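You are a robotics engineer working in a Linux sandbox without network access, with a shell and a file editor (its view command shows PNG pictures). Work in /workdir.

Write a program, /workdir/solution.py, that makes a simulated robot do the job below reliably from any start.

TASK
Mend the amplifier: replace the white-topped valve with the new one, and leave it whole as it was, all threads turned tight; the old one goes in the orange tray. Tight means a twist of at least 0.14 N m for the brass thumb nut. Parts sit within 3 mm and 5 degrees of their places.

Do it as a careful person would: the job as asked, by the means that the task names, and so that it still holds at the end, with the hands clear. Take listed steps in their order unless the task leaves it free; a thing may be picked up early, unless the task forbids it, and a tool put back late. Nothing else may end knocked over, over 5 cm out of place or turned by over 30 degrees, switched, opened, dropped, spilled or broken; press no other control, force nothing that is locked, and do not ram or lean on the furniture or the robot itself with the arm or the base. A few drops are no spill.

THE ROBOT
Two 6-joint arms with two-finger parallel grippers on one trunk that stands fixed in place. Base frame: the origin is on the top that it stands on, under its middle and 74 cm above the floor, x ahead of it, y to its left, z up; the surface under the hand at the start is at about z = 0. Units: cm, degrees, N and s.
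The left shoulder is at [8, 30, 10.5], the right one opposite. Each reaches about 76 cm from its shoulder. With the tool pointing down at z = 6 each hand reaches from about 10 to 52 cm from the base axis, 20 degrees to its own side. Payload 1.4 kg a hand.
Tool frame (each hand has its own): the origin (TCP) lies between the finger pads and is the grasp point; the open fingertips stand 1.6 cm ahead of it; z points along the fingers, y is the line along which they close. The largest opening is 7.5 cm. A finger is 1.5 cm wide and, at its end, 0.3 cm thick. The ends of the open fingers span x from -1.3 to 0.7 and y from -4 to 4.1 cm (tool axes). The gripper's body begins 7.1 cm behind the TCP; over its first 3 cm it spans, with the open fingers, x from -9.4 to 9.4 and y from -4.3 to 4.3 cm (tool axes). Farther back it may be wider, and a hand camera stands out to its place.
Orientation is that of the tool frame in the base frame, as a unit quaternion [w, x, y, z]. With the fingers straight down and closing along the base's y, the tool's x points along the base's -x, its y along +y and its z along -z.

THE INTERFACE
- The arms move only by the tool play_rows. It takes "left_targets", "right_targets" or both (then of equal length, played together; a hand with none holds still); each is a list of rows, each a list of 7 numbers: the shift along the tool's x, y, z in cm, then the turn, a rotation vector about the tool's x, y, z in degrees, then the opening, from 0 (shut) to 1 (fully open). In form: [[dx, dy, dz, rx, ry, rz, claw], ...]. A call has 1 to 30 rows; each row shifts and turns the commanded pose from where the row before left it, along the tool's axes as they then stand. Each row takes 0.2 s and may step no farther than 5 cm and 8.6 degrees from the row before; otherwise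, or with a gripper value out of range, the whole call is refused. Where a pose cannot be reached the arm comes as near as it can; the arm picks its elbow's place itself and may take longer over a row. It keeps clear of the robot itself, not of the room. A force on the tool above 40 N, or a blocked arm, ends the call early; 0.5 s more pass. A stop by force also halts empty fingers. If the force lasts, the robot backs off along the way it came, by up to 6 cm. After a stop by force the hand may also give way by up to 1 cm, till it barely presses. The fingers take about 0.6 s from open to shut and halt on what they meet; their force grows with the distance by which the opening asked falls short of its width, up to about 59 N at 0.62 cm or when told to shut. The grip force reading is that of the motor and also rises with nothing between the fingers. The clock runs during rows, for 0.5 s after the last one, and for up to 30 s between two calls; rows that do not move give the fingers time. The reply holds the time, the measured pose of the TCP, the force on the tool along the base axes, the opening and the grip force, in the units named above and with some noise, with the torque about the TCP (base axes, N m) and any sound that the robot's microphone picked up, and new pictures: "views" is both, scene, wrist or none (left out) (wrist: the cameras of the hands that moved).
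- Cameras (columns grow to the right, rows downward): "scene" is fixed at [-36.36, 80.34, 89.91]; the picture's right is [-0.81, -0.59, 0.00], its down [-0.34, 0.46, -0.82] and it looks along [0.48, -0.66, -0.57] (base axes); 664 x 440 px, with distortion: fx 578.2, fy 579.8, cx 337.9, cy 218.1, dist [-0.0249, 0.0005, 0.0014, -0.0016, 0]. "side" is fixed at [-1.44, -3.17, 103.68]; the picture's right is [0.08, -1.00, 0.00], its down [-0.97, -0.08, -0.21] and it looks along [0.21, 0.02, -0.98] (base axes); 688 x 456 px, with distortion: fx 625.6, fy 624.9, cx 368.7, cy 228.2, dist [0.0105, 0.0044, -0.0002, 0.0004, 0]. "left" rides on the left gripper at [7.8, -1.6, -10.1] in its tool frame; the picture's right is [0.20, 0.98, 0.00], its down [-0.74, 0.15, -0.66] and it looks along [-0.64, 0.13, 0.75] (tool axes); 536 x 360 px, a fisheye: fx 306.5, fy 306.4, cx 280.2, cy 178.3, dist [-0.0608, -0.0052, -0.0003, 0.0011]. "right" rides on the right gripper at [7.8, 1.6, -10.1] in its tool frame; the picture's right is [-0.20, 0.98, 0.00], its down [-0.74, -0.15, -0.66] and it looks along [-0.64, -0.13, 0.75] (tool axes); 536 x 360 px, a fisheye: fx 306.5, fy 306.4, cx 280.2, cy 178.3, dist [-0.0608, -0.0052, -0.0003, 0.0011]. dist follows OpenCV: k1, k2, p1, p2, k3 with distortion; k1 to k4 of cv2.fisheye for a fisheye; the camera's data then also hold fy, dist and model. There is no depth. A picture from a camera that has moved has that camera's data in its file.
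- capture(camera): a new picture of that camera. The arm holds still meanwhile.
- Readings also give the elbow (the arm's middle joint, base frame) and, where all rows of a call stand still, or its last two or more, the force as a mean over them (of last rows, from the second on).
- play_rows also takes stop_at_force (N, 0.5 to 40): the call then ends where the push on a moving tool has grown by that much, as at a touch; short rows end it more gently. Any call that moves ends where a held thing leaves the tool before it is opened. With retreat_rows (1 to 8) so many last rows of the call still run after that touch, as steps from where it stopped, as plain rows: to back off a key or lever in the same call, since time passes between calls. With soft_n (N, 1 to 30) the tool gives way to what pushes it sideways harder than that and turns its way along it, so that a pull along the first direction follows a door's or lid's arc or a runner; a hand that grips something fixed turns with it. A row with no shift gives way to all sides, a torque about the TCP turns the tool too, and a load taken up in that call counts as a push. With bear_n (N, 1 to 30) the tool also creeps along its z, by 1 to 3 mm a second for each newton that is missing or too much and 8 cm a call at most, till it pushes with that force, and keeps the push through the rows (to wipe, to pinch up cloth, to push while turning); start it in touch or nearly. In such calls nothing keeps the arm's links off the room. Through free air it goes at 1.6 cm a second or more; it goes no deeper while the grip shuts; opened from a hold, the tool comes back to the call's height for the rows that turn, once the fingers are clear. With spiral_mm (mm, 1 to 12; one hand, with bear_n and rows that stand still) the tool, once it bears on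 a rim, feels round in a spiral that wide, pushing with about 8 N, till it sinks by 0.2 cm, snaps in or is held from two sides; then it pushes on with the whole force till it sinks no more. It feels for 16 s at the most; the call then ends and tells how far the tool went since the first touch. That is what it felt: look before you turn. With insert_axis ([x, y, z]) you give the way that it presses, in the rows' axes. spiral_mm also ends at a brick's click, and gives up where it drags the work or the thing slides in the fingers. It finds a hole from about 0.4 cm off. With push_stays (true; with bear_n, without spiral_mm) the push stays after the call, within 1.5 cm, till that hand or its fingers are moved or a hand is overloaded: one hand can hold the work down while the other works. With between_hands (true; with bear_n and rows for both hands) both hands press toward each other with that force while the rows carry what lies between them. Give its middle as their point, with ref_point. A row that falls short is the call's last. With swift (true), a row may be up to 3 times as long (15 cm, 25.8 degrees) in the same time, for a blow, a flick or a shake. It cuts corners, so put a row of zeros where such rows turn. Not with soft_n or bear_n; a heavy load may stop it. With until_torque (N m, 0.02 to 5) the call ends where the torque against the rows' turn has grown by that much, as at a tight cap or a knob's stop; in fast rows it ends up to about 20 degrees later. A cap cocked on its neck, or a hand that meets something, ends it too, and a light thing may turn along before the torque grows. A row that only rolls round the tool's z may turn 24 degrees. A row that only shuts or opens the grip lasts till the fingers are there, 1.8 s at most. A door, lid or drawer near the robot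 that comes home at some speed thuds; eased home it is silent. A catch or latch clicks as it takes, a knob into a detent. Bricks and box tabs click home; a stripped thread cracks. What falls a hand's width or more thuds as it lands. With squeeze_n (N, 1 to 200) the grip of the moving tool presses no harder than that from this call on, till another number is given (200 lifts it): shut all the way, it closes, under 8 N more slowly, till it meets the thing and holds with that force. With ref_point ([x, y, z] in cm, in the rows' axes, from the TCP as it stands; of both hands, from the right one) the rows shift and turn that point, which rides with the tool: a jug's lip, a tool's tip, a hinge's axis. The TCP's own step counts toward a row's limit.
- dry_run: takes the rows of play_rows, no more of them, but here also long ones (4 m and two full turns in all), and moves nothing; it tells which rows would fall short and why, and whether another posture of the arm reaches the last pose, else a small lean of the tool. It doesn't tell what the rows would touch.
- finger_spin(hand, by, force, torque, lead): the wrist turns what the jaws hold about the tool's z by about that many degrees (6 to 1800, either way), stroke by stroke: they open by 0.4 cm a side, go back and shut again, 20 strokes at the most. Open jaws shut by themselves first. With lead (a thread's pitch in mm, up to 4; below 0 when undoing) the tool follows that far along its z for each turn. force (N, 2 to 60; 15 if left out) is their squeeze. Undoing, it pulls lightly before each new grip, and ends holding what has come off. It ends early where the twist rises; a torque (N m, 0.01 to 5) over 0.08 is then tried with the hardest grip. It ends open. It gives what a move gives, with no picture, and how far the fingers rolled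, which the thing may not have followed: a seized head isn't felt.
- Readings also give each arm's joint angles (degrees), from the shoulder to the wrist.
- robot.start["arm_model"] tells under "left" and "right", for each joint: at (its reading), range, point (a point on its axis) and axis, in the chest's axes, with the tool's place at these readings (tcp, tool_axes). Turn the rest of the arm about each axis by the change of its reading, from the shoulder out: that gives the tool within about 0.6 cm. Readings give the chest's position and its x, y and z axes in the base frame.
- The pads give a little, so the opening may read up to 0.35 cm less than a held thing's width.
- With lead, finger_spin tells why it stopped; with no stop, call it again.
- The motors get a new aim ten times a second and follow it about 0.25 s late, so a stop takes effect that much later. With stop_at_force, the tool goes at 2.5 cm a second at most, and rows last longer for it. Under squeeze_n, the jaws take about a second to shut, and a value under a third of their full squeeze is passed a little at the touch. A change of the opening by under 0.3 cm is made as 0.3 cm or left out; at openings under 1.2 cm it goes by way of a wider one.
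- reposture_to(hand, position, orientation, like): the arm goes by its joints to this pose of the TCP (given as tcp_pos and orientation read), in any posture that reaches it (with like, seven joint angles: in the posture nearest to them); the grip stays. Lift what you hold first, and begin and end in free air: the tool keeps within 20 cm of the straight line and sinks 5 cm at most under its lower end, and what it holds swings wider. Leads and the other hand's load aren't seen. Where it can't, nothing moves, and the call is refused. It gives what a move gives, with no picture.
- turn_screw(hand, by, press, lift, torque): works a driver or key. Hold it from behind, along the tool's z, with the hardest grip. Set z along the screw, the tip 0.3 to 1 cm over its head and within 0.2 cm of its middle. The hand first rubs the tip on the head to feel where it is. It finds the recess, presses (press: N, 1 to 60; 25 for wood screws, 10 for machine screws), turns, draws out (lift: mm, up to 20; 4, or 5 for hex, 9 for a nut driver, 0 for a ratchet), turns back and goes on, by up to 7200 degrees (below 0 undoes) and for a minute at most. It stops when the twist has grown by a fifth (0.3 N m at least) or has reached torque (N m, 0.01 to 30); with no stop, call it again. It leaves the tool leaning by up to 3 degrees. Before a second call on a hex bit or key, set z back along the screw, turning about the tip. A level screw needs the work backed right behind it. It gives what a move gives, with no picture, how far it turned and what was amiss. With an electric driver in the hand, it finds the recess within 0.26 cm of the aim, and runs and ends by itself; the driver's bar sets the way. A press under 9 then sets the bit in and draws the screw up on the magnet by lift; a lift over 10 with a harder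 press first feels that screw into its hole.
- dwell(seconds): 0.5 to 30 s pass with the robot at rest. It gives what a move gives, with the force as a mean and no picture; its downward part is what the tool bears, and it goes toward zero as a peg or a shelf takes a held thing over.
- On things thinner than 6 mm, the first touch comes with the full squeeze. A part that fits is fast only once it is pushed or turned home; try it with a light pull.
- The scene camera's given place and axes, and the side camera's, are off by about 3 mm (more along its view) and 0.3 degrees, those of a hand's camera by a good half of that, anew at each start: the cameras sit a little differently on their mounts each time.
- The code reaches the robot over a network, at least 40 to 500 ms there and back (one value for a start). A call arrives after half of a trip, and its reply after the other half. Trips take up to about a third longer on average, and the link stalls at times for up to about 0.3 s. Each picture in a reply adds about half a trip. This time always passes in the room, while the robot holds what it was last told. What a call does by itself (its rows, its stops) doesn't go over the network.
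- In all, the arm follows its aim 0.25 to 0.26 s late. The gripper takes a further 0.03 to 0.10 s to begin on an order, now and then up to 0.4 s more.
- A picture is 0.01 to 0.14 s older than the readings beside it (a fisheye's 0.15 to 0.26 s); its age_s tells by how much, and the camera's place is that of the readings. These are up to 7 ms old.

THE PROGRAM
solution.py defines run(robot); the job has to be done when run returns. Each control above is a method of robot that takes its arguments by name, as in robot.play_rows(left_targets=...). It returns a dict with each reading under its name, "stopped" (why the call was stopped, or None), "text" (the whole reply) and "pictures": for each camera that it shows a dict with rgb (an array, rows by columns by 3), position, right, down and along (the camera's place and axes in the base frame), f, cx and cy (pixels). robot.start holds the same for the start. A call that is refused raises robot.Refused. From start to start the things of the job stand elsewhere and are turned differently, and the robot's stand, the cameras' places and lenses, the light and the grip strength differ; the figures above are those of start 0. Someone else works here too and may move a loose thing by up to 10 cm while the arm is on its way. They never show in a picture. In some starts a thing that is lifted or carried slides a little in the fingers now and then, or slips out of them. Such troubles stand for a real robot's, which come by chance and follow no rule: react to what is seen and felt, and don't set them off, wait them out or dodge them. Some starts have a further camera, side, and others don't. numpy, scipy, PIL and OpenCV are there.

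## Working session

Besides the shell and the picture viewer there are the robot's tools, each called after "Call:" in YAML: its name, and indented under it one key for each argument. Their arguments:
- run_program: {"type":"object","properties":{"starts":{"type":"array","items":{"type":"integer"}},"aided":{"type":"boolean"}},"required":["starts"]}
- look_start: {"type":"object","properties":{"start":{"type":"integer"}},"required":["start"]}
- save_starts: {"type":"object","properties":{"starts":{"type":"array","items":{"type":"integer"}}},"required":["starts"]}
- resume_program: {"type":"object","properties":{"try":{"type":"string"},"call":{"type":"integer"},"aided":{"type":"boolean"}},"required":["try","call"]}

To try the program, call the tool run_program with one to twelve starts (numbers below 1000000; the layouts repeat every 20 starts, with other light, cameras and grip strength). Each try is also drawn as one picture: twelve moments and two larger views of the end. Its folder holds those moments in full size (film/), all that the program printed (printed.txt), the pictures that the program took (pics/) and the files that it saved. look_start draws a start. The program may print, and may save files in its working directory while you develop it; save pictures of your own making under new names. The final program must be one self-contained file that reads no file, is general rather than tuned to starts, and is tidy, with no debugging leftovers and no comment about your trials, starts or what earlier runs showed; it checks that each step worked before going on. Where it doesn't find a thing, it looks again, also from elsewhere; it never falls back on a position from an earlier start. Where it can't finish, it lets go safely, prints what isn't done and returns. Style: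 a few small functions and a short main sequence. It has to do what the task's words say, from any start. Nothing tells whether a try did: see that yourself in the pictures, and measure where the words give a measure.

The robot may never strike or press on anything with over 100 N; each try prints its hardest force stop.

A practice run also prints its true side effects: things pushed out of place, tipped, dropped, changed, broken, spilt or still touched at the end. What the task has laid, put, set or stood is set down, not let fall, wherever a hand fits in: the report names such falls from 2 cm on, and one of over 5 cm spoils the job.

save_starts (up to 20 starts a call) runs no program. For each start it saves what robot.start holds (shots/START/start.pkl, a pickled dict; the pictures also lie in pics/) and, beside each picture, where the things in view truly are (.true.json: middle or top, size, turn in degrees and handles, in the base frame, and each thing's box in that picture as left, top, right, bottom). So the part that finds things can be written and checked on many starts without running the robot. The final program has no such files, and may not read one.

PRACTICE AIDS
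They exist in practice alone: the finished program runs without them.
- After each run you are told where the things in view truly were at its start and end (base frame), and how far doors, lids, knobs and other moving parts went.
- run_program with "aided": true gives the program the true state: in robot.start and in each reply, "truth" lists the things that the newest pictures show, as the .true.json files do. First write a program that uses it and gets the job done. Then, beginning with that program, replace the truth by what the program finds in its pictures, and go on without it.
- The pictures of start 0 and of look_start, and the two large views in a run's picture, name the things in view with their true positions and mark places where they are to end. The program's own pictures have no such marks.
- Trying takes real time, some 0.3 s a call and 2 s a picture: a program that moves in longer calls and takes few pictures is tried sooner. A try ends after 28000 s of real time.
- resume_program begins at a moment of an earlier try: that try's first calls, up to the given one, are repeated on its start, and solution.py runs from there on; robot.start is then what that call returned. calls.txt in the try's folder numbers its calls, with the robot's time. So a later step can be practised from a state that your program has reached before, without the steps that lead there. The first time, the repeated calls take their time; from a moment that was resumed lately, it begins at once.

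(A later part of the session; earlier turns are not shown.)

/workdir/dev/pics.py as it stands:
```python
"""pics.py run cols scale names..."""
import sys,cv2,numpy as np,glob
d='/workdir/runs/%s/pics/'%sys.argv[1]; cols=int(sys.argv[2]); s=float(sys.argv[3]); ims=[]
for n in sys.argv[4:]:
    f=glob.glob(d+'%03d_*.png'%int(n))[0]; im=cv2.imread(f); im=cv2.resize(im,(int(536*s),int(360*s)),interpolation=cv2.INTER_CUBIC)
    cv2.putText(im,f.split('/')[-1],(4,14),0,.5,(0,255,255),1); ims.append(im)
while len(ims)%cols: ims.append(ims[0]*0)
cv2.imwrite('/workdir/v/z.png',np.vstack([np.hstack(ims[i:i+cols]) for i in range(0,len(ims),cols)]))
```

Call:
run_program:
  starts: [148,160,161,162,163,164,165,166,167,168,169,170]

```text
start 148: the program ran to its end; ended at 1243 s after 773 calls; force stops 0; side effects: none; picture: runs/037_start148/film.png
truly, at the start (base frame, cm): valve amplifier middle [15.3, -2.4, 8.0], turned -85.0 degrees; valve guard middle [12.2, -2.7, 14.1], turned -85.0 degrees; valve middle [11.7, 2.3, 8.8], turned -85.0 degrees; valve middle [24.1, -28.4, 1.5], turned 39.0 degrees; valve middle [12.6, -7.6, 8.8], turned -85.0 degrees; brass thumb nut middle [11.3, 7.0, 15.5], turned -85.0 degrees; brass thumb nut middle [13.0, -12.3, 15.5], turned -85.0 degrees; white-topped valve middle [12.2, -2.7, 8.8], turned -85.0 degrees; orange tray top [32.3, -0.2, 0.4], turned 23.0 degrees; microphone grille middle [32.7, 37.0, 2.4], turned -90.0 degrees; valve holder middle [31.7, -22.0, 1.7], turned 90.0 degrees; blue microphone sleeve middle [32.7, 45.0, 3.3], turned -90.0 degrees; orange rubber damper middle [24.7, 38.0, 0.4], turned -90.0 degrees; yellow foam liner middle [24.7, 45.0, 1.5], turned -90.0 degrees; amplifier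 leaflet middle [51.8, -8.2, 13.3], turned -89.0 degrees; microphone capsule middle [17.7, 38.0, 1.1], turned -90.0 degrees
truly, at the end (base frame, cm): valve amplifier middle [15.3, -2.4, 8.0], turned -85.0 degrees; valve guard middle [12.1, -2.7, 14.1], turned -85.0 degrees; valve middle [11.7, 2.3, 8.8], turned -85.0 degrees; valve middle [12.1, -2.7, 8.8], turned -85.0 degrees; valve middle [12.6, -7.6, 8.8], turned -85.0 degrees; brass thumb nut middle [11.3, 7.0, 15.5], turned 82.0 degrees; brass thumb nut middle [13.0, -12.3, 15.5], turned -55.0 degrees; white-topped valve middle [33.7, 0.1, 1.9], turned -152.0 degrees; orange tray top [32.5, -0.1, 0.4], turned 24.0 degrees; valve holder middle [31.7, -22.0, 1.7], turned 90.0 degrees; microphone grille middle [32.7, 37.0, 2.4], turned -90.0 degrees; amplifier leaflet middle [51.8, -8.2, 13.3], turned -89.0 degrees; orange rubber damper middle [24.7, 38.0, 0.4], turned -90.0 degrees; blue microphone sleeve middle [32.7, 45.0, 3.3], turned -90.0 degrees; microphone capsule middle [17.7, 38.0, 1.1], turned -90.0 degrees; yellow foam liner middle [24.7, 45.0, 1.5], turned -90.0 degrees
truly, parts that move: valve amplifier volume knob turns from -135 (shut) to 135 (open) degrees: 0 at the start, 0 to 0 on the way, -0 at the end
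The new valve is in, the guard is on, both nuts are tight and the old valve lies in the tray.

start 160: the program ran to its end; ended at 1571 s after 797 calls; force stops 0; side effects: none; picture: runs/037_start160/film.png
truly, at the start (base frame, cm): valve amplifier middle [23.2, -0.9, 8.0], turned -94.0 degrees; valve guard middle [20.0, -0.7, 14.1], turned -94.0 degrees; valve middle [20.4, 4.3, 8.8], turned -94.0 degrees; valve middle [19.4, -23.1, 1.5], turned -98.0 degrees; valve middle [19.6, -5.7, 8.8], turned -94.0 degrees; brass thumb nut middle [20.7, 9.0, 15.5], turned -94.0 degrees; brass thumb nut middle [19.2, -10.3, 15.5], turned -94.0 degrees; white-topped valve middle [20.0, -0.7, 8.8], turned -94.0 degrees; orange tray top [32.7, 20.0, 0.4], turned -90.0 degrees; microphone grille middle [32.7, 37.0, 2.4], turned -90.0 degrees; valve holder middle [31.7, -22.0, 1.7], turned 90.0 degrees; orange tray middle [32.7, 20.0, 1.4], turned -90.0 degrees; blue microphone sleeve middle [32.7, 45.0, 3.3], turned -90.0 degrees; orange rubber damper middle [24.7, 38.0, 0.4], turned -90.0 degrees; yellow foam liner middle [24.7, 45.0, 1.5], turned -90.0 degrees; amplifier leaflet middle [51.7, -5.1, 13.3], turned -93.0 degrees
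truly, at the end (base frame, cm): valve amplifier middle [23.2, -0.9, 8.0], turned -94.0 degrees; valve guard middle [20.0, -0.6, 14.1], turned -95.0 degrees; valve middle [20.4, 4.3, 8.8], turned -94.0 degrees; valve middle [20.0, -0.7, 8.8], turned -94.0 degrees; valve middle [19.6, -5.7, 8.8], turned -94.0 degrees; brass thumb nut middle [20.7, 9.0, 15.5], turned 128.0 degrees; brass thumb nut middle [19.2, -10.3, 15.5], turned -101.0 degrees; white-topped valve middle [32.5, 20.3, 1.9], turned -87.0 degrees; orange tray top [32.7, 20.0, 0.4], turned -90.0 degrees; valve holder middle [31.7, -22.0, 1.7], turned 90.0 degrees; orange tray middle [32.7, 20.0, 1.4], turned -90.0 degrees; microphone grille middle [32.7, 37.0, 2.4], turned -90.0 degrees; orange rubber damper middle [24.7, 38.0, 0.4], turned -90.0 degrees; blue microphone sleeve middle [32.7, 45.0, 3.3], turned -90.0 degrees; valve amplifier volume knob middle [14.8, -9.1, 2.7], turned to 0.0 degrees (shut -135.0, open 135.0); microphone capsule middle [17.7, 38.0, 1.1], turned -90.0 degrees
truly, parts that move: valve amplifier volume knob turns from -135 (shut) to 135 (open) degrees: 0 at the start, 0 to 0 on the way, 0 at the end
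The new valve is in, the guard is on, both nuts are tight and the old valve lies in the tray.

start 161: the program ran to its end; ended at 1407 s after 892 calls; force stops 0; side effects: none; picture: runs/037_start161/film.png
truly, at the start (base frame, cm): valve amplifier middle [22.0, 4.4, 8.0], turned -64.0 degrees; valve guard middle [19.1, 3.0, 14.1], turned -64.0 degrees; valve middle [16.9, 7.4, 8.8], turned -64.0 degrees; valve middle [19.9, -16.8, 1.5], turned -17.0 degrees; valve middle [21.3, -1.5, 8.8], turned -64.0 degrees; brass thumb nut middle [14.8, 11.6, 15.5], turned -64.0 degrees; brass thumb nut middle [23.4, -5.7, 15.5], turned -64.0 degrees; white-topped valve middle [19.1, 3.0, 8.8], turned -64.0 degrees; orange tray top [37.7, 25.0, 0.4], turned -90.0 degrees; orange tray middle [37.7, 25.0, 1.4], turned -90.0 degrees; microphone grille middle [37.7, 42.0, 2.4], turned -90.0 degrees; valve holder middle [36.7, -17.0, 1.7], turned 90.0 degrees; orange rubber damper middle [29.7, 43.0, 0.4], turned -90.0 degrees; blue microphone sleeve middle [37.7, 50.0, 3.3], turned -90.0 degrees; amplifier leaflet middle [56.7, 12.5, 13.3], turned -93.0 degrees; microphone capsule middle [22.7, 43.0, 1.1], turned -90.0 degrees
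truly, at the end (base frame, cm): valve amplifier middle [22.0, 4.4, 8.0], turned -64.0 degrees; valve guard middle [19.0, 3.0, 14.1], turned -64.0 degrees; valve middle [16.9, 7.4, 8.8], turned -64.0 degrees; valve middle [19.1, 2.9, 8.8], turned -64.0 degrees; valve middle [21.3, -1.5, 8.8], turned -64.0 degrees; brass thumb nut middle [14.8, 11.6, 15.5], turned -20.0 degrees; white-topped valve middle [37.4, 27.5, 1.9], turned 89.0 degrees; orange tray top [37.7, 25.0, 0.4], turned -90.0 degrees; valve holder middle [36.7, -17.0, 1.7], turned 90.0 degrees; orange tray middle [37.7, 25.0, 1.4], turned -90.0 degrees; valve amplifier volume knob middle [18.9, -7.0, 2.7], turned to 0.0 degrees (shut -135.0, open 135.0); microphone grille middle [37.7, 42.0, 2.4], turned -90.0 degrees; amplifier leaflet middle [56.7, 12.5, 13.3], turned -93.0 degrees; orange rubber damper middle [29.7, 43.0, 0.4], turned -90.0 degrees; microphone capsule middle [22.7, 43.0, 1.1], turned -90.0 degrees; blue microphone sleeve middle [37.7, 50.0, 3.3], turned -90.0 degrees
truly, parts that move: valve amplifier volume knob turns from -135 (shut) to 135 (open) degrees: 0 at the start, 0 to 0 on the way, 0 at the end
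Mishap at 'put guard on': the guard slipped out of the fingers.
The new valve is in, the guard is on, both nuts are tight and the old valve lies in the tray.

start 162: the program ran to its end; ended at 1929 s after 1126 calls; force stops 0; side effects: none; picture: runs/037_start162/film.png
truly, at the start (base frame, cm): valve amplifier middle [17.2, -5.6, 8.0], turned -83.0 degrees; valve guard middle [14.1, -6.0, 14.1], turned -83.0 degrees; valve middle [13.4, -1.1, 8.8], turned -83.0 degrees; valve middle [36.3, -20.0, 1.5], turned -23.0 degrees; valve middle [14.7, -11.0, 8.8], turned -83.0 degrees; brass thumb nut middle [12.9, 3.6, 15.5], turned -83.0 degrees; brass thumb nut middle [15.2, -15.7, 15.5], turned -83.0 degrees; white-topped valve middle [14.1, -6.0, 8.8], turned -83.0 degrees; orange tray top [30.6, 15.8, 0.4], turned -148.0 degrees; microphone grille middle [32.7, 42.0, 2.4], turned -90.0 degrees; valve holder middle [31.7, -17.0, 1.7], turned 90.0 degrees; orange tray middle [30.6, 15.8, 1.4], turned -148.0 degrees; orange rubber damper middle [24.7, 43.0, 0.4], turned -90.0 degrees; blue microphone sleeve middle [32.7, 50.0, 3.3], turned -90.0 degrees; yellow foam liner middle [24.7, 50.0, 1.5], turned -90.0 degrees; amplifier leaflet middle [53.0, -3.8, 13.3], turned -90.0 degrees
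truly, at the end (base frame, cm): valve amplifier middle [17.2, -5.6, 8.0], turned -83.0 degrees; valve guard middle [14.0, -6.1, 14.1], turned -83.0 degrees; valve middle [13.4, -1.1, 8.8], turned -83.0 degrees; valve middle [14.0, -6.0, 8.8], turned -83.0 degrees; valve middle [14.7, -11.0, 8.8], turned -83.0 degrees; brass thumb nut middle [12.9, 3.6, 15.5], turned -165.0 degrees; brass thumb nut middle [15.2, -15.7, 15.5], turned 59.0 degrees; white-topped valve middle [30.4, 17.1, 1.9], turned -171.0 degrees; orange tray top [30.6, 15.8, 0.4], turned -148.0 degrees; valve holder middle [31.7, -17.0, 1.7], turned 90.0 degrees; orange tray middle [30.6, 15.8, 1.4], turned -148.0 degrees; microphone grille middle [32.7, 42.0, 2.4], turned -90.0 degrees; valve amplifier volume knob middle [10.6, -15.3, 2.7], turned to 0.0 degrees (shut -135.0, open 135.0); amplifier leaflet middle [53.0, -3.8, 13.3], turned -90.0 degrees; orange rubber damper middle [24.7, 43.0, 0.4], turned -90.0 degrees; microphone capsule middle [17.7, 43.0, 1.1], turned -90.0 degrees
truly, parts that move: valve amplifier volume knob turns from -135 (shut) to 135 (open) degrees: 0 at the start, 0 to 0 on the way, 0 at the end
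Mishap at 'plug in': the new valve slipped out of the fingers.
Mishap at 'put guard on': the guard is not where it was.
The new valve is in, the guard is on, both nuts are tight and the old valve lies in the tray.

start 163: the program ran to its end; ended at 1486 s after 947 calls; force stops 0; side effects: none; picture: runs/037_start163/film.png
truly, at the start (base frame, cm): valve amplifier middle [16.2, 5.1, 8.0], turned -80.0 degrees; valve guard middle [13.1, 4.5, 14.1], turned -80.0 degrees; valve middle [12.2, 9.4, 8.8], turned -80.0 degrees; valve middle [23.8, -12.4, 1.5], turned -99.0 degrees; valve middle [14.0, -0.4, 8.8], turned -80.0 degrees; brass thumb nut middle [11.3, 14.0, 15.5], turned -80.0 degrees; brass thumb nut middle [14.8, -5.1, 15.5], turned -80.0 degrees; white-topped valve middle [13.1, 4.5, 8.8], turned -80.0 degrees; orange tray top [32.7, 20.0, 0.4], turned -90.0 degrees; microphone grille middle [32.7, 37.0, 2.4], turned -90.0 degrees; valve holder middle [31.7, -22.0, 1.7], turned 90.0 degrees; orange tray middle [32.7, 20.0, 1.4], turned -90.0 degrees; blue microphone sleeve middle [32.7, 45.0, 3.3], turned -90.0 degrees; orange rubber damper middle [24.7, 38.0, 0.4], turned -90.0 degrees; yellow foam liner middle [24.7, 45.0, 1.5], turned -90.0 degrees; microphone capsule middle [17.7, 38.0, 1.1], turned -90.0 degrees
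truly, at the end (base frame, cm): valve amplifier middle [16.2, 5.1, 8.0], turned -80.0 degrees; valve guard middle [13.0, 4.4, 14.1], turned -80.0 degrees; valve middle [12.2, 9.4, 8.8], turned -80.0 degrees; valve middle [13.1, 4.5, 8.8], turned -79.0 degrees; valve middle [14.0, -0.4, 8.8], turned -80.0 degrees; brass thumb nut middle [11.3, 14.0, 15.5], turned -106.0 degrees; brass thumb nut middle [14.8, -5.1, 15.5], turned 44.0 degrees; white-topped valve middle [32.0, 21.2, 1.9], turned 115.0 degrees; orange tray top [32.7, 20.0, 0.4], turned -90.0 degrees; valve holder middle [31.7, -22.0, 1.7], turned 90.0 degrees; orange tray middle [32.7, 20.0, 1.4], turned -90.0 degrees; microphone grille middle [32.7, 37.0, 2.4], turned -90.0 degrees; orange rubber damper middle [24.7, 38.0, 0.4], turned -90.0 degrees; blue microphone sleeve middle [32.7, 45.0, 3.3], turned -90.0 degrees; microphone capsule middle [17.7, 38.0, 1.1], turned -90.0 degrees; amplifier leaflet middle [51.5, -2.0, 13.3], turned -90.0 degrees
truly, parts that move: valve amplifier volume knob turns from -135 (shut) to 135 (open) degrees: 0 at the start, 0 to 0 on the way, -0 at the end
Mishap at 'put nut on': the thumb nut slipped out of the fingers.
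The new valve is in, the guard is on, both nuts are tight and the old valve lies in the tray.

start 164: the program ran to its end; ended at 1529 s after 873 calls; force stops 0; side effects: none; picture: runs/037_start164/film.png
truly, at the start (base frame, cm): valve amplifier middle [17.7, -6.2, 8.0], turned -83.0 degrees; valve guard middle [14.6, -6.6, 14.1], turned -83.0 degrees; valve middle [14.0, -1.6, 8.8], turned -83.0 degrees; valve middle [17.7, 20.8, 1.5], turned 31.0 degrees; valve middle [15.1, -11.6, 8.8], turned -83.0 degrees; brass thumb nut middle [13.5, 3.0, 15.5], turned -83.0 degrees; brass thumb nut middle [15.7, -16.2, 15.5], turned -83.0 degrees; white-topped valve middle [14.6, -6.6, 8.8], turned -83.0 degrees; orange tray top [30.8, 24.1, 0.4], turned -84.0 degrees; orange tray middle [30.8, 24.1, 1.4], turned -84.0 degrees; microphone grille middle [32.7, 47.0, 2.4], turned -90.0 degrees; valve holder middle [31.7, -12.0, 1.7], turned 90.0 degrees; amplifier leaflet middle [51.5, 10.8, 13.3], turned -94.0 degrees; orange rubber damper middle [24.7, 48.0, 0.4], turned -90.0 degrees; blue microphone sleeve middle [32.7, 55.0, 3.3], turned -90.0 degrees; yellow foam liner middle [24.7, 55.0, 1.5], turned -90.0 degrees
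truly, at the end (base frame, cm): valve amplifier middle [17.7, -6.2, 8.0], turned -83.0 degrees; valve guard middle [14.5, -6.6, 14.1], turned -83.0 degrees; valve middle [14.0, -1.6, 8.8], turned -83.0 degrees; valve middle [14.6, -6.6, 8.8], turned -83.0 degrees; valve middle [15.1, -11.6, 8.8], turned -83.0 degrees; brass thumb nut middle [13.5, 3.0, 15.5], turned -144.0 degrees; brass thumb nut middle [15.7, -16.2, 15.5], turned -169.0 degrees; white-topped valve middle [31.4, 21.7, 1.9], turned 97.0 degrees; orange tray top [30.8, 24.1, 0.4], turned -84.0 degrees; orange tray middle [30.8, 24.1, 1.4], turned -84.0 degrees; valve holder middle [31.7, -12.0, 1.7], turned 90.0 degrees; amplifier leaflet middle [51.5, 10.8, 13.3], turned -94.0 degrees; valve amplifier volume knob middle [11.1, -15.9, 2.7], turned to -0.0 degrees (shut -135.0, open 135.0); microphone grille middle [32.7, 47.0, 2.4], turned -90.0 degrees; orange rubber damper middle [24.7, 48.0, 0.4], turned -90.0 degrees; microphone capsule middle [17.7, 48.0, 1.1], turned -90.0 degrees
truly, parts that move: valve amplifier volume knob turns from -135 (shut) to 135 (open) degrees: 0 at the start, 0 to 0 on the way, -0 at the end
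The new valve is in, the guard is on, both nuts are tight and the old valve lies in the tray.

start 165: the program ran to its end; ended at 1440 s after 834 calls; force stops 0; side effects: none; picture: runs/037_start165/film.png
truly, at the start (base frame, cm): valve amplifier middle [26.0, -6.0, 8.0], turned -84.0 degrees; valve guard middle [22.8, -6.3, 14.1], turned -84.0 degrees; valve middle [22.3, -1.3, 8.8], turned -84.0 degrees; valve middle [41.1, -15.7, 1.5], turned -179.0 degrees; valve middle [23.3, -11.3, 8.8], turned -84.0 degrees; brass thumb nut middle [21.9, 3.4, 15.5], turned -84.0 degrees; brass thumb nut middle [23.8, -15.9, 15.5], turned -84.0 degrees; white-topped valve middle [22.8, -6.3, 8.8], turned -84.0 degrees; orange tray top [42.7, 10.0, 0.4], turned -90.0 degrees; microphone grille middle [42.7, 27.0, 2.4], turned -90.0 degrees; blue microphone sleeve middle [42.7, 35.0, 3.3], turned -90.0 degrees; valve holder middle [41.7, -32.0, 1.7], turned 90.0 degrees; yellow foam liner middle [34.7, 35.0, 1.5], turned -90.0 degrees; orange rubber damper middle [34.7, 28.0, 0.4], turned -90.0 degrees; microphone capsule middle [27.7, 28.0, 1.1], turned -90.0 degrees; stand stem middle [27.7, 35.0, 2.4], turned -90.0 degrees
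truly, at the end (base frame, cm): valve amplifier middle [26.0, -6.0, 8.0], turned -84.0 degrees; valve guard middle [22.7, -6.2, 14.1], turned -84.0 degrees; valve middle [22.3, -1.3, 8.8], turned -84.0 degrees; valve middle [22.8, -6.3, 8.8], turned -85.0 degrees; valve middle [23.3, -11.3, 8.8], turned -84.0 degrees; brass thumb nut middle [21.9, 3.4, 15.5], turned -97.0 degrees; brass thumb nut middle [23.8, -15.9, 15.5], turned 16.0 degrees; white-topped valve middle [43.9, 10.5, 1.9], turned -89.0 degrees; orange tray top [42.7, 10.0, 0.4], turned -90.0 degrees; microphone capsule middle [27.7, 28.0, 1.1], turned -90.0 degrees; valve amplifier volume knob middle [19.2, -15.5, 2.7], turned to 0.0 degrees (shut -135.0, open 135.0); microphone grille middle [42.7, 27.0, 2.4], turned -90.0 degrees; orange rubber damper middle [34.7, 28.0, 0.4], turned -90.0 degrees; yellow foam liner middle [34.7, 35.0, 1.5], turned -90.0 degrees; stand stem middle [27.7, 35.0, 2.4], turned -90.0 degrees; valve holder middle [41.7, -32.0, 1.7], turned 90.0 degrees
truly, parts that move: valve amplifier volume knob turns from -135 (shut) to 135 (open) degrees: 0 at the start, 0 to 0 on the way, 0 at the end
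Mishap at 'plug in': the new valve is not where it was.
Mishap at 'plug in': the left arm does not reach.
Mishap at 'plug in': the left arm does not reach.
The new valve is in, the guard is on, both nuts are tight and the old valve lies in the tray.

start 166: the program ran to its end; ended at 1532 s after 632 calls; force stops 0; side effects: none; picture: runs/037_start166/film.png
truly, at the start (base frame, cm): valve amplifier middle [17.9, 3.6, 8.0], turned -85.0 degrees; valve guard middle [14.8, 3.4, 14.1], turned -85.0 degrees; valve middle [14.4, 8.4, 8.8], turned -85.0 degrees; valve middle [31.2, 3.3, 1.5], turned 176.0 degrees; valve middle [15.2, -1.6, 8.8], turned -85.0 degrees; brass thumb nut middle [14.0, 13.1, 15.5], turned -85.0 degrees; brass thumb nut middle [15.5, -6.3, 15.5], turned -85.0 degrees; white-topped valve middle [14.8, 3.4, 8.8], turned -85.0 degrees; orange tray top [27.7, 25.0, 0.4], turned -90.0 degrees; orange tray middle [27.7, 25.0, 1.4], turned -90.0 degrees; microphone grille middle [27.7, 42.0, 2.4], turned -90.0 degrees; valve holder middle [26.7, -17.0, 1.7], turned 90.0 degrees; blue microphone sleeve middle [27.7, 50.0, 3.3], turned -90.0 degrees; orange rubber damper middle [19.7, 43.0, 0.4], turned -90.0 degrees; amplifier leaflet middle [47.8, -0.9, 13.3], turned -88.0 degrees; yellow foam liner middle [19.7, 50.0, 1.5], turned -90.0 degrees
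truly, at the end (base frame, cm): valve amplifier middle [17.9, 3.6, 8.0], turned -85.0 degrees; valve guard middle [14.8, 3.4, 14.1], turned -85.0 degrees; valve middle [14.4, 8.4, 8.8], turned -85.0 degrees; valve middle [31.2, 3.3, 1.5], turned 176.0 degrees; valve middle [15.2, -1.6, 8.8], turned -85.0 degrees; brass thumb nut middle [28.5, 33.2, 0.8], turned -79.0 degrees; brass thumb nut middle [10.2, -3.7, 1.1], turned 99.0 degrees; white-topped valve middle [14.8, 3.4, 8.8], turned -85.0 degrees; orange tray top [27.7, 25.0, 0.4], turned -90.0 degrees; orange tray middle [27.7, 25.0, 1.4], turned -90.0 degrees; valve holder middle [26.7, -17.0, 1.7], turned 90.0 degrees; microphone grille middle [27.7, 42.0, 2.4], turned -90.0 degrees; amplifier leaflet middle [47.8, -0.9, 13.3], turned -88.0 degrees; orange rubber damper middle [19.7, 43.0, 0.4], turned -90.0 degrees; blue microphone sleeve middle [27.7, 50.0, 3.3], turned -90.0 degrees; valve amplifier volume knob middle [10.9, -5.7, 2.7], turned to -0.0 degrees (shut -135.0, open 135.0)
truly, parts that move: valve amplifier volume knob turns from -135 (shut) to 135 (open) degrees: 0 at the start, 0 to 0 on the way, -0 at the end
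Mishap at 'take off': the thumb nut slipped out of the fingers.
Mishap at 'take off': no way to bring the thumb nut to its place.
Mishap at 'take off': no way to bring the thumb nut to its place.
Mishap at 'take off': no way to bring the thumb nut to its place.
Mishap at 'take off': no way to bring the thumb nut to its place.
Mishap at 'take off': no way to bring the thumb nut to its place.
Mishap at 'take off': no way to bring the thumb nut to its place.
Mishap at 'take off': no way to bring the thumb nut to its place.
Stopped: 'take off' does not succeed. Not done: put the old valve in the tray, plug in the new valve, screw the thumb nuts tight.

start 167: the program ran to its end; ended at 1318 s after 771 calls; force stops 0; side effects: none; picture: runs/037_start167/film.png
truly, at the start (base frame, cm): valve amplifier middle [26.0, -4.0, 8.0], turned -102.0 degrees; valve guard middle [22.9, -3.4, 14.1], turned -102.0 degrees; valve middle [23.9, 1.5, 8.8], turned -102.0 degrees; valve middle [41.7, -9.7, 1.5], turned -157.0 degrees; valve middle [21.9, -8.3, 8.8], turned -102.0 degrees; brass thumb nut middle [24.8, 6.1, 15.5], turned -102.0 degrees; brass thumb nut middle [20.9, -12.9, 15.5], turned -102.0 degrees; white-topped valve middle [22.9, -3.4, 8.8], turned -102.0 degrees; orange tray top [42.7, 10.0, 0.4], turned -90.0 degrees; microphone grille middle [42.7, 27.0, 2.4], turned -90.0 degrees; blue microphone sleeve middle [42.7, 35.0, 3.3], turned -90.0 degrees; valve holder middle [41.7, -32.0, 1.7], turned 90.0 degrees; orange rubber damper middle [34.7, 28.0, 0.4], turned -90.0 degrees; yellow foam liner middle [34.7, 35.0, 1.5], turned -90.0 degrees; microphone capsule middle [27.7, 28.0, 1.1], turned -90.0 degrees; stand stem middle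 [27.7, 35.0, 2.4], turned -90.0 degrees
truly, at the end (base frame, cm): valve amplifier middle [26.0, -4.0, 8.0], turned -102.0 degrees; valve guard middle [22.9, -3.4, 14.1], turned -102.0 degrees; valve middle [23.9, 1.5, 8.8], turned -102.0 degrees; valve middle [22.9, -3.4, 8.8], turned -103.0 degrees; valve middle [21.9, -8.3, 8.8], turned -102.0 degrees; brass thumb nut middle [24.8, 6.1, 15.5], turned 3.0 degrees; brass thumb nut middle [20.9, -12.9, 15.5], turned 64.0 degrees; white-topped valve middle [43.9, 11.2, 1.9], turned -114.0 degrees; orange tray top [42.7, 10.0, 0.4], turned -90.0 degrees; microphone capsule middle [27.7, 28.0, 1.1], turned -90.0 degrees; microphone grille middle [42.7, 27.0, 2.4], turned -90.0 degrees; orange rubber damper middle [34.7, 28.0, 0.4], turned -90.0 degrees; yellow foam liner middle [34.7, 35.0, 1.5], turned -90.0 degrees; stand stem middle [27.7, 35.0, 2.4], turned -90.0 degrees; blue microphone sleeve middle [42.7, 35.0, 3.3], turned -90.0 degrees; valve holder middle [41.7, -32.0, 1.7], turned 90.0 degrees
truly, parts that move: valve amplifier volume knob turns from -135 (shut) to 135 (open) degrees: 0 at the start, 0 to 0 on the way, 0 at the end
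Mishap at 'plug in': the new valve is not where it was.
The new valve is in, the guard is on, both nuts are tight and the old valve lies in the tray.

start 168: the program ran to its end; ended at 1379 s after 780 calls; force stops 0; side effects: none; picture: runs/037_start168/film.png
truly, at the start (base frame, cm): valve amplifier middle [15.3, -2.4, 8.0], turned -85.0 degrees; valve guard middle [12.2, -2.7, 14.1], turned -85.0 degrees; valve middle [11.7, 2.3, 8.8], turned -85.0 degrees; valve middle [24.1, -28.4, 1.5], turned 39.0 degrees; valve middle [12.6, -7.6, 8.8], turned -85.0 degrees; brass thumb nut middle [11.3, 7.0, 15.5], turned -85.0 degrees; brass thumb nut middle [13.0, -12.3, 15.5], turned -85.0 degrees; white-topped valve middle [12.2, -2.7, 8.8], turned -85.0 degrees; orange tray top [32.3, -0.2, 0.4], turned 23.0 degrees; microphone grille middle [32.7, 37.0, 2.4], turned -90.0 degrees; valve holder middle [31.7, -22.0, 1.7], turned 90.0 degrees; blue microphone sleeve middle [32.7, 45.0, 3.3], turned -90.0 degrees; orange rubber damper middle [24.7, 38.0, 0.4], turned -90.0 degrees; yellow foam liner middle [24.7, 45.0, 1.5], turned -90.0 degrees; amplifier leaflet middle [51.8, -8.2, 13.3], turned -89.0 degrees; microphone capsule middle [17.7, 38.0, 1.1], turned -90.0 degrees
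truly, at the end (base frame, cm): valve amplifier middle [15.3, -2.4, 8.0], turned -85.0 degrees; valve guard middle [12.1, -2.6, 14.1], turned -85.0 degrees; valve middle [11.7, 2.3, 8.8], turned -85.0 degrees; valve middle [12.2, -2.7, 8.8], turned -84.0 degrees; valve middle [12.6, -7.6, 8.8], turned -85.0 degrees; brass thumb nut middle [11.3, 7.0, 15.5], turned 130.0 degrees; brass thumb nut middle [13.0, -12.3, 15.5], turned -7.0 degrees; white-topped valve middle [34.3, 0.6, 1.9], turned 29.0 degrees; orange tray top [32.3, -0.2, 0.4], turned 23.0 degrees; valve holder middle [31.7, -22.0, 1.7], turned 90.0 degrees; microphone grille middle [32.7, 37.0, 2.4], turned -90.0 degrees; orange rubber damper middle [24.7, 38.0, 0.4], turned -90.0 degrees; amplifier leaflet middle [51.8, -8.2, 13.3], turned -89.0 degrees; blue microphone sleeve middle [32.7, 45.0, 3.3], turned -90.0 degrees; microphone capsule middle [17.7, 38.0, 1.1], turned -90.0 degrees; yellow foam liner middle [24.7, 45.0, 1.5], turned -90.0 degrees
truly, parts that move: valve amplifier volume knob turns from -135 (shut) to 135 (open) degrees: 0 at the start, 0 to 0 on the way, 0 at the end
The new valve is in, the guard is on, both nuts are tight and the old valve lies in the tray.

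start 169: the program ran to its end; ended at 1462 s after 941 calls; force stops 0; side effects: none; picture: runs/037_start169/film.png
truly, at the start (base frame, cm): valve amplifier middle [17.6, 6.2, 8.0], turned -76.0 degrees; valve guard middle [14.5, 5.5, 14.1], turned -76.0 degrees; valve middle [13.2, 10.3, 8.8], turned -76.0 degrees; valve middle [27.0, -11.9, 1.5], turned -112.0 degrees; valve middle [15.7, 0.6, 8.8], turned -76.0 degrees; brass thumb nut middle [12.0, 14.8, 15.5], turned -76.0 degrees; brass thumb nut middle [16.9, -3.9, 15.5], turned -76.0 degrees; white-topped valve middle [14.5, 5.4, 8.8], turned -76.0 degrees; orange tray top [27.7, 25.0, 0.4], turned -90.0 degrees; valve holder middle [26.7, -17.0, 1.7], turned 90.0 degrees; orange tray middle [27.7, 25.0, 1.4], turned -90.0 degrees; microphone grille middle [27.7, 42.0, 2.4], turned -90.0 degrees; blue microphone sleeve middle [27.7, 50.0, 3.3], turned -90.0 degrees; orange rubber damper middle [19.7, 43.0, 0.4], turned -90.0 degrees; amplifier leaflet middle [44.6, -4.3, 13.3], turned -90.0 degrees; yellow foam liner middle [19.7, 50.0, 1.5], turned -90.0 degrees
truly, at the end (base frame, cm): valve amplifier middle [17.6, 6.2, 8.0], turned -76.0 degrees; valve guard middle [14.4, 5.5, 14.1], turned -76.0 degrees; valve middle [13.2, 10.3, 8.8], turned -76.0 degrees; valve middle [14.5, 5.5, 8.8], turned -76.0 degrees; valve middle [15.7, 0.6, 8.8], turned -76.0 degrees; brass thumb nut middle [12.0, 14.9, 15.5], turned 176.0 degrees; brass thumb nut middle [16.9, -3.9, 15.5], turned -59.0 degrees; white-topped valve middle [27.6, 24.5, 1.9], turned -71.0 degrees; orange tray top [27.7, 25.0, 0.4], turned -90.0 degrees; orange tray middle [27.7, 25.0, 1.4], turned -90.0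 degrees; valve holder middle [26.7, -17.0, 1.7], turned 90.0 degrees; amplifier leaflet middle [44.6, -4.3, 13.3], turned -90.0 degrees; microphone grille middle [27.7, 42.0, 2.4], turned -90.0 degrees; orange rubber damper middle [19.7, 43.0, 0.4], turned -90.0 degrees; blue microphone sleeve middle [27.7, 50.0, 3.3], turned -90.0 degrees; valve amplifier volume knob middle [12.2, -4.2, 2.7], turned to -0.0 degrees (shut -135.0, open 135.0)
truly, parts that move: valve amplifier volume knob turns from -135 (shut) to 135 (open) degrees: 0 at the start, 0 to 0 on the way, -0 at the end
Mishap at 'plug in': the new valve is not where it was.
The new valve is in, the guard is on, both nuts are tight and the old valve lies in the tray.

start 170: the program ran to its end; ended at 1276 s after 725 calls; force stops 0; side effects: none; picture: runs/037_start170/film.png
truly, at the start (base frame, cm): valve amplifier middle [16.5, 2.9, 8.0], turned -95.0 degrees; valve guard middle [13.3, 3.2, 14.1], turned -95.0 degrees; valve middle [13.7, 8.2, 8.8], turned -95.0 degrees; valve middle [31.4, -2.6, 1.5], turned -69.0 degrees; valve middle [12.8, -1.8, 8.8], turned -95.0 degrees; brass thumb nut middle [14.1, 12.9, 15.5], turned -95.0 degrees; brass thumb nut middle [12.4, -6.4, 15.5], turned -95.0 degrees; white-topped valve middle [13.3, 3.2, 8.8], turned -95.0 degrees; orange tray top [27.7, 25.0, 0.4], turned -90.0 degrees; orange tray middle [27.7, 25.0, 1.4], turned -90.0 degrees; microphone grille middle [27.7, 42.0, 2.4], turned -90.0 degrees; valve holder middle [26.7, -17.0, 1.7], turned 90.0 degrees; orange rubber damper middle [19.7, 43.0, 0.4], turned -90.0 degrees; blue microphone sleeve middle [27.7, 50.0, 3.3], turned -90.0 degrees; microphone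 capsule middle [12.7, 43.0, 1.1], turned -90.0 degrees; yellow foam liner middle [19.7, 50.0, 1.5], turned -90.0 degrees
truly, at the end (base frame, cm): valve amplifier middle [16.5, 3.0, 8.0], turned -95.0 degrees; valve guard middle [13.2, 3.3, 14.1], turned -95.0 degrees; valve middle [13.7, 8.2, 8.8], turned -95.0 degrees; valve middle [13.3, 3.2, 8.8], turned -95.0 degrees; valve middle [12.8, -1.7, 8.8], turned -95.0 degrees; brass thumb nut middle [14.1, 12.9, 15.5], turned 163.0 degrees; brass thumb nut middle [12.4, -6.4, 15.5], turned 128.0 degrees; white-topped valve middle [28.0, 25.4, 1.9], turned -69.0 degrees; orange tray top [27.7, 25.0, 0.4], turned -90.0 degrees; orange tray middle [27.7, 25.0, 1.4], turned -90.0 degrees; valve holder middle [26.7, -17.0, 1.7], turned 90.0 degrees; microphone grille middle [27.7, 42.0, 2.4], turned -90.0 degrees; amplifier leaflet middle [47.6, 4.0, 13.3], turned -90.0 degrees; orange rubber damper middle [19.7, 43.0, 0.4], turned -90.0 degrees; blue microphone sleeve middle [27.7, 50.0, 3.3], turned -90.0 degrees; microphone capsule middle [12.7, 43.0, 1.1], turned -90.0 degrees
truly, parts that move: valve amplifier volume knob turns from -135 (shut) to 135 (open) degrees: 0 at the start, 0 to 0 on the way, 0 at the end
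The new valve is in, the guard is on, both nuts are tight and the old valve lies in the tray.
```

```bash
cd /workdir; md5sum solution.py final_036.py
ls runs/037_start161/pics | grep png | tail -4; ls runs/037_start166/pics | grep png | sed 's/.png//; s/_left/L/; s/_right/R/; s/_scene/s/; s/_side/d/' | awk '$1+0>190 && $1+0<440' | tr '\n' ' '; grep -n reposture runs/037_start166/calls.txt | head -3
```

```text
fec6a5bab8563a0d6d196b2e89abb697  solution.py
fec6a5bab8563a0d6d196b2e89abb697  final_036.py
923_right.png
938_right.png
943_scene.png
944_side.png
192L 193s 194d 197R 200R 204R 211R 219R 226R 232R 240R 246R 253R 260R 266R 273R 279R 287R 294s 295d 296s 297d 298s 299d 301R 303R 306L 308L 310L 313L 316R 320R 322R 327L 330R 333R 336R 340L 342L 346s 347d 348s 349d 350s 351d 353L 356R 359R 361R 365L 367L 369L 371L 374R 378R 381R 384L 387L 391L 393L 396R 398R 401L 405R 407R 409R 412R 415L 418L 420L 423L 426R 428R 430R 434L 436L 439R 254:254 521.9 s reposture_to
303:303 646.2 s reposture_to
441:441 1068.5 s reposture_to
```

View /workdir/runs/037_start161/film.png

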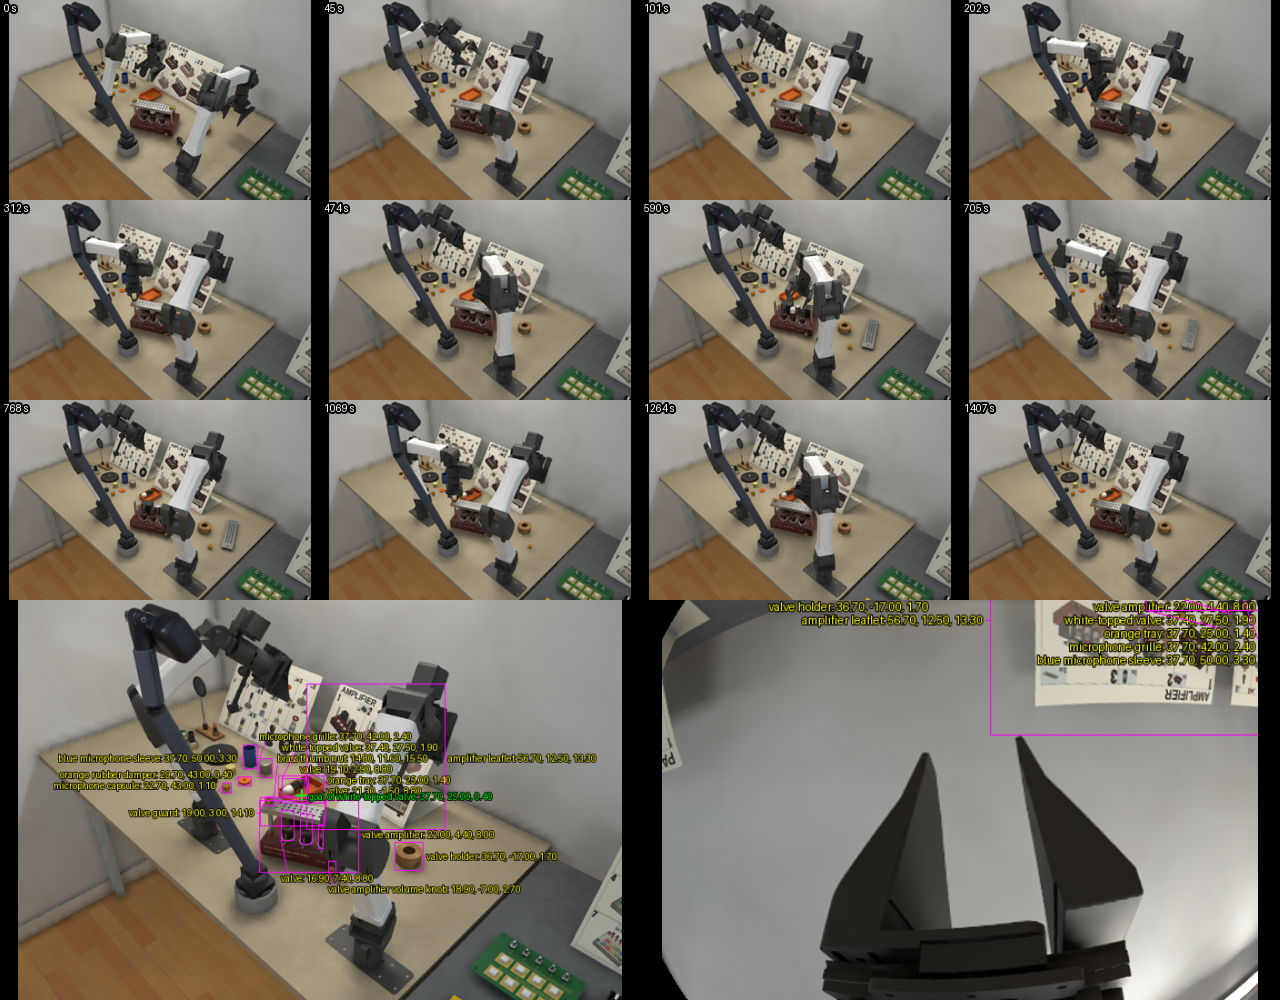

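```bash
cd /workdir; md5sum solution.py final_036.py; ls; python3 dev/pics.py 037_start161 2 1.0 923 938 943 944
```

```text
fec6a5bab8563a0d6d196b2e89abb697  solution.py
fec6a5bab8563a0d6d196b2e89abb697  final_036.py
dev
final_030.py
final_034.py
final_036.py
pics
runs
shots
solution.py
src
src_024
src_026
src_027
src_028
src_029
src_030
src_034
src_036
start0
v
```

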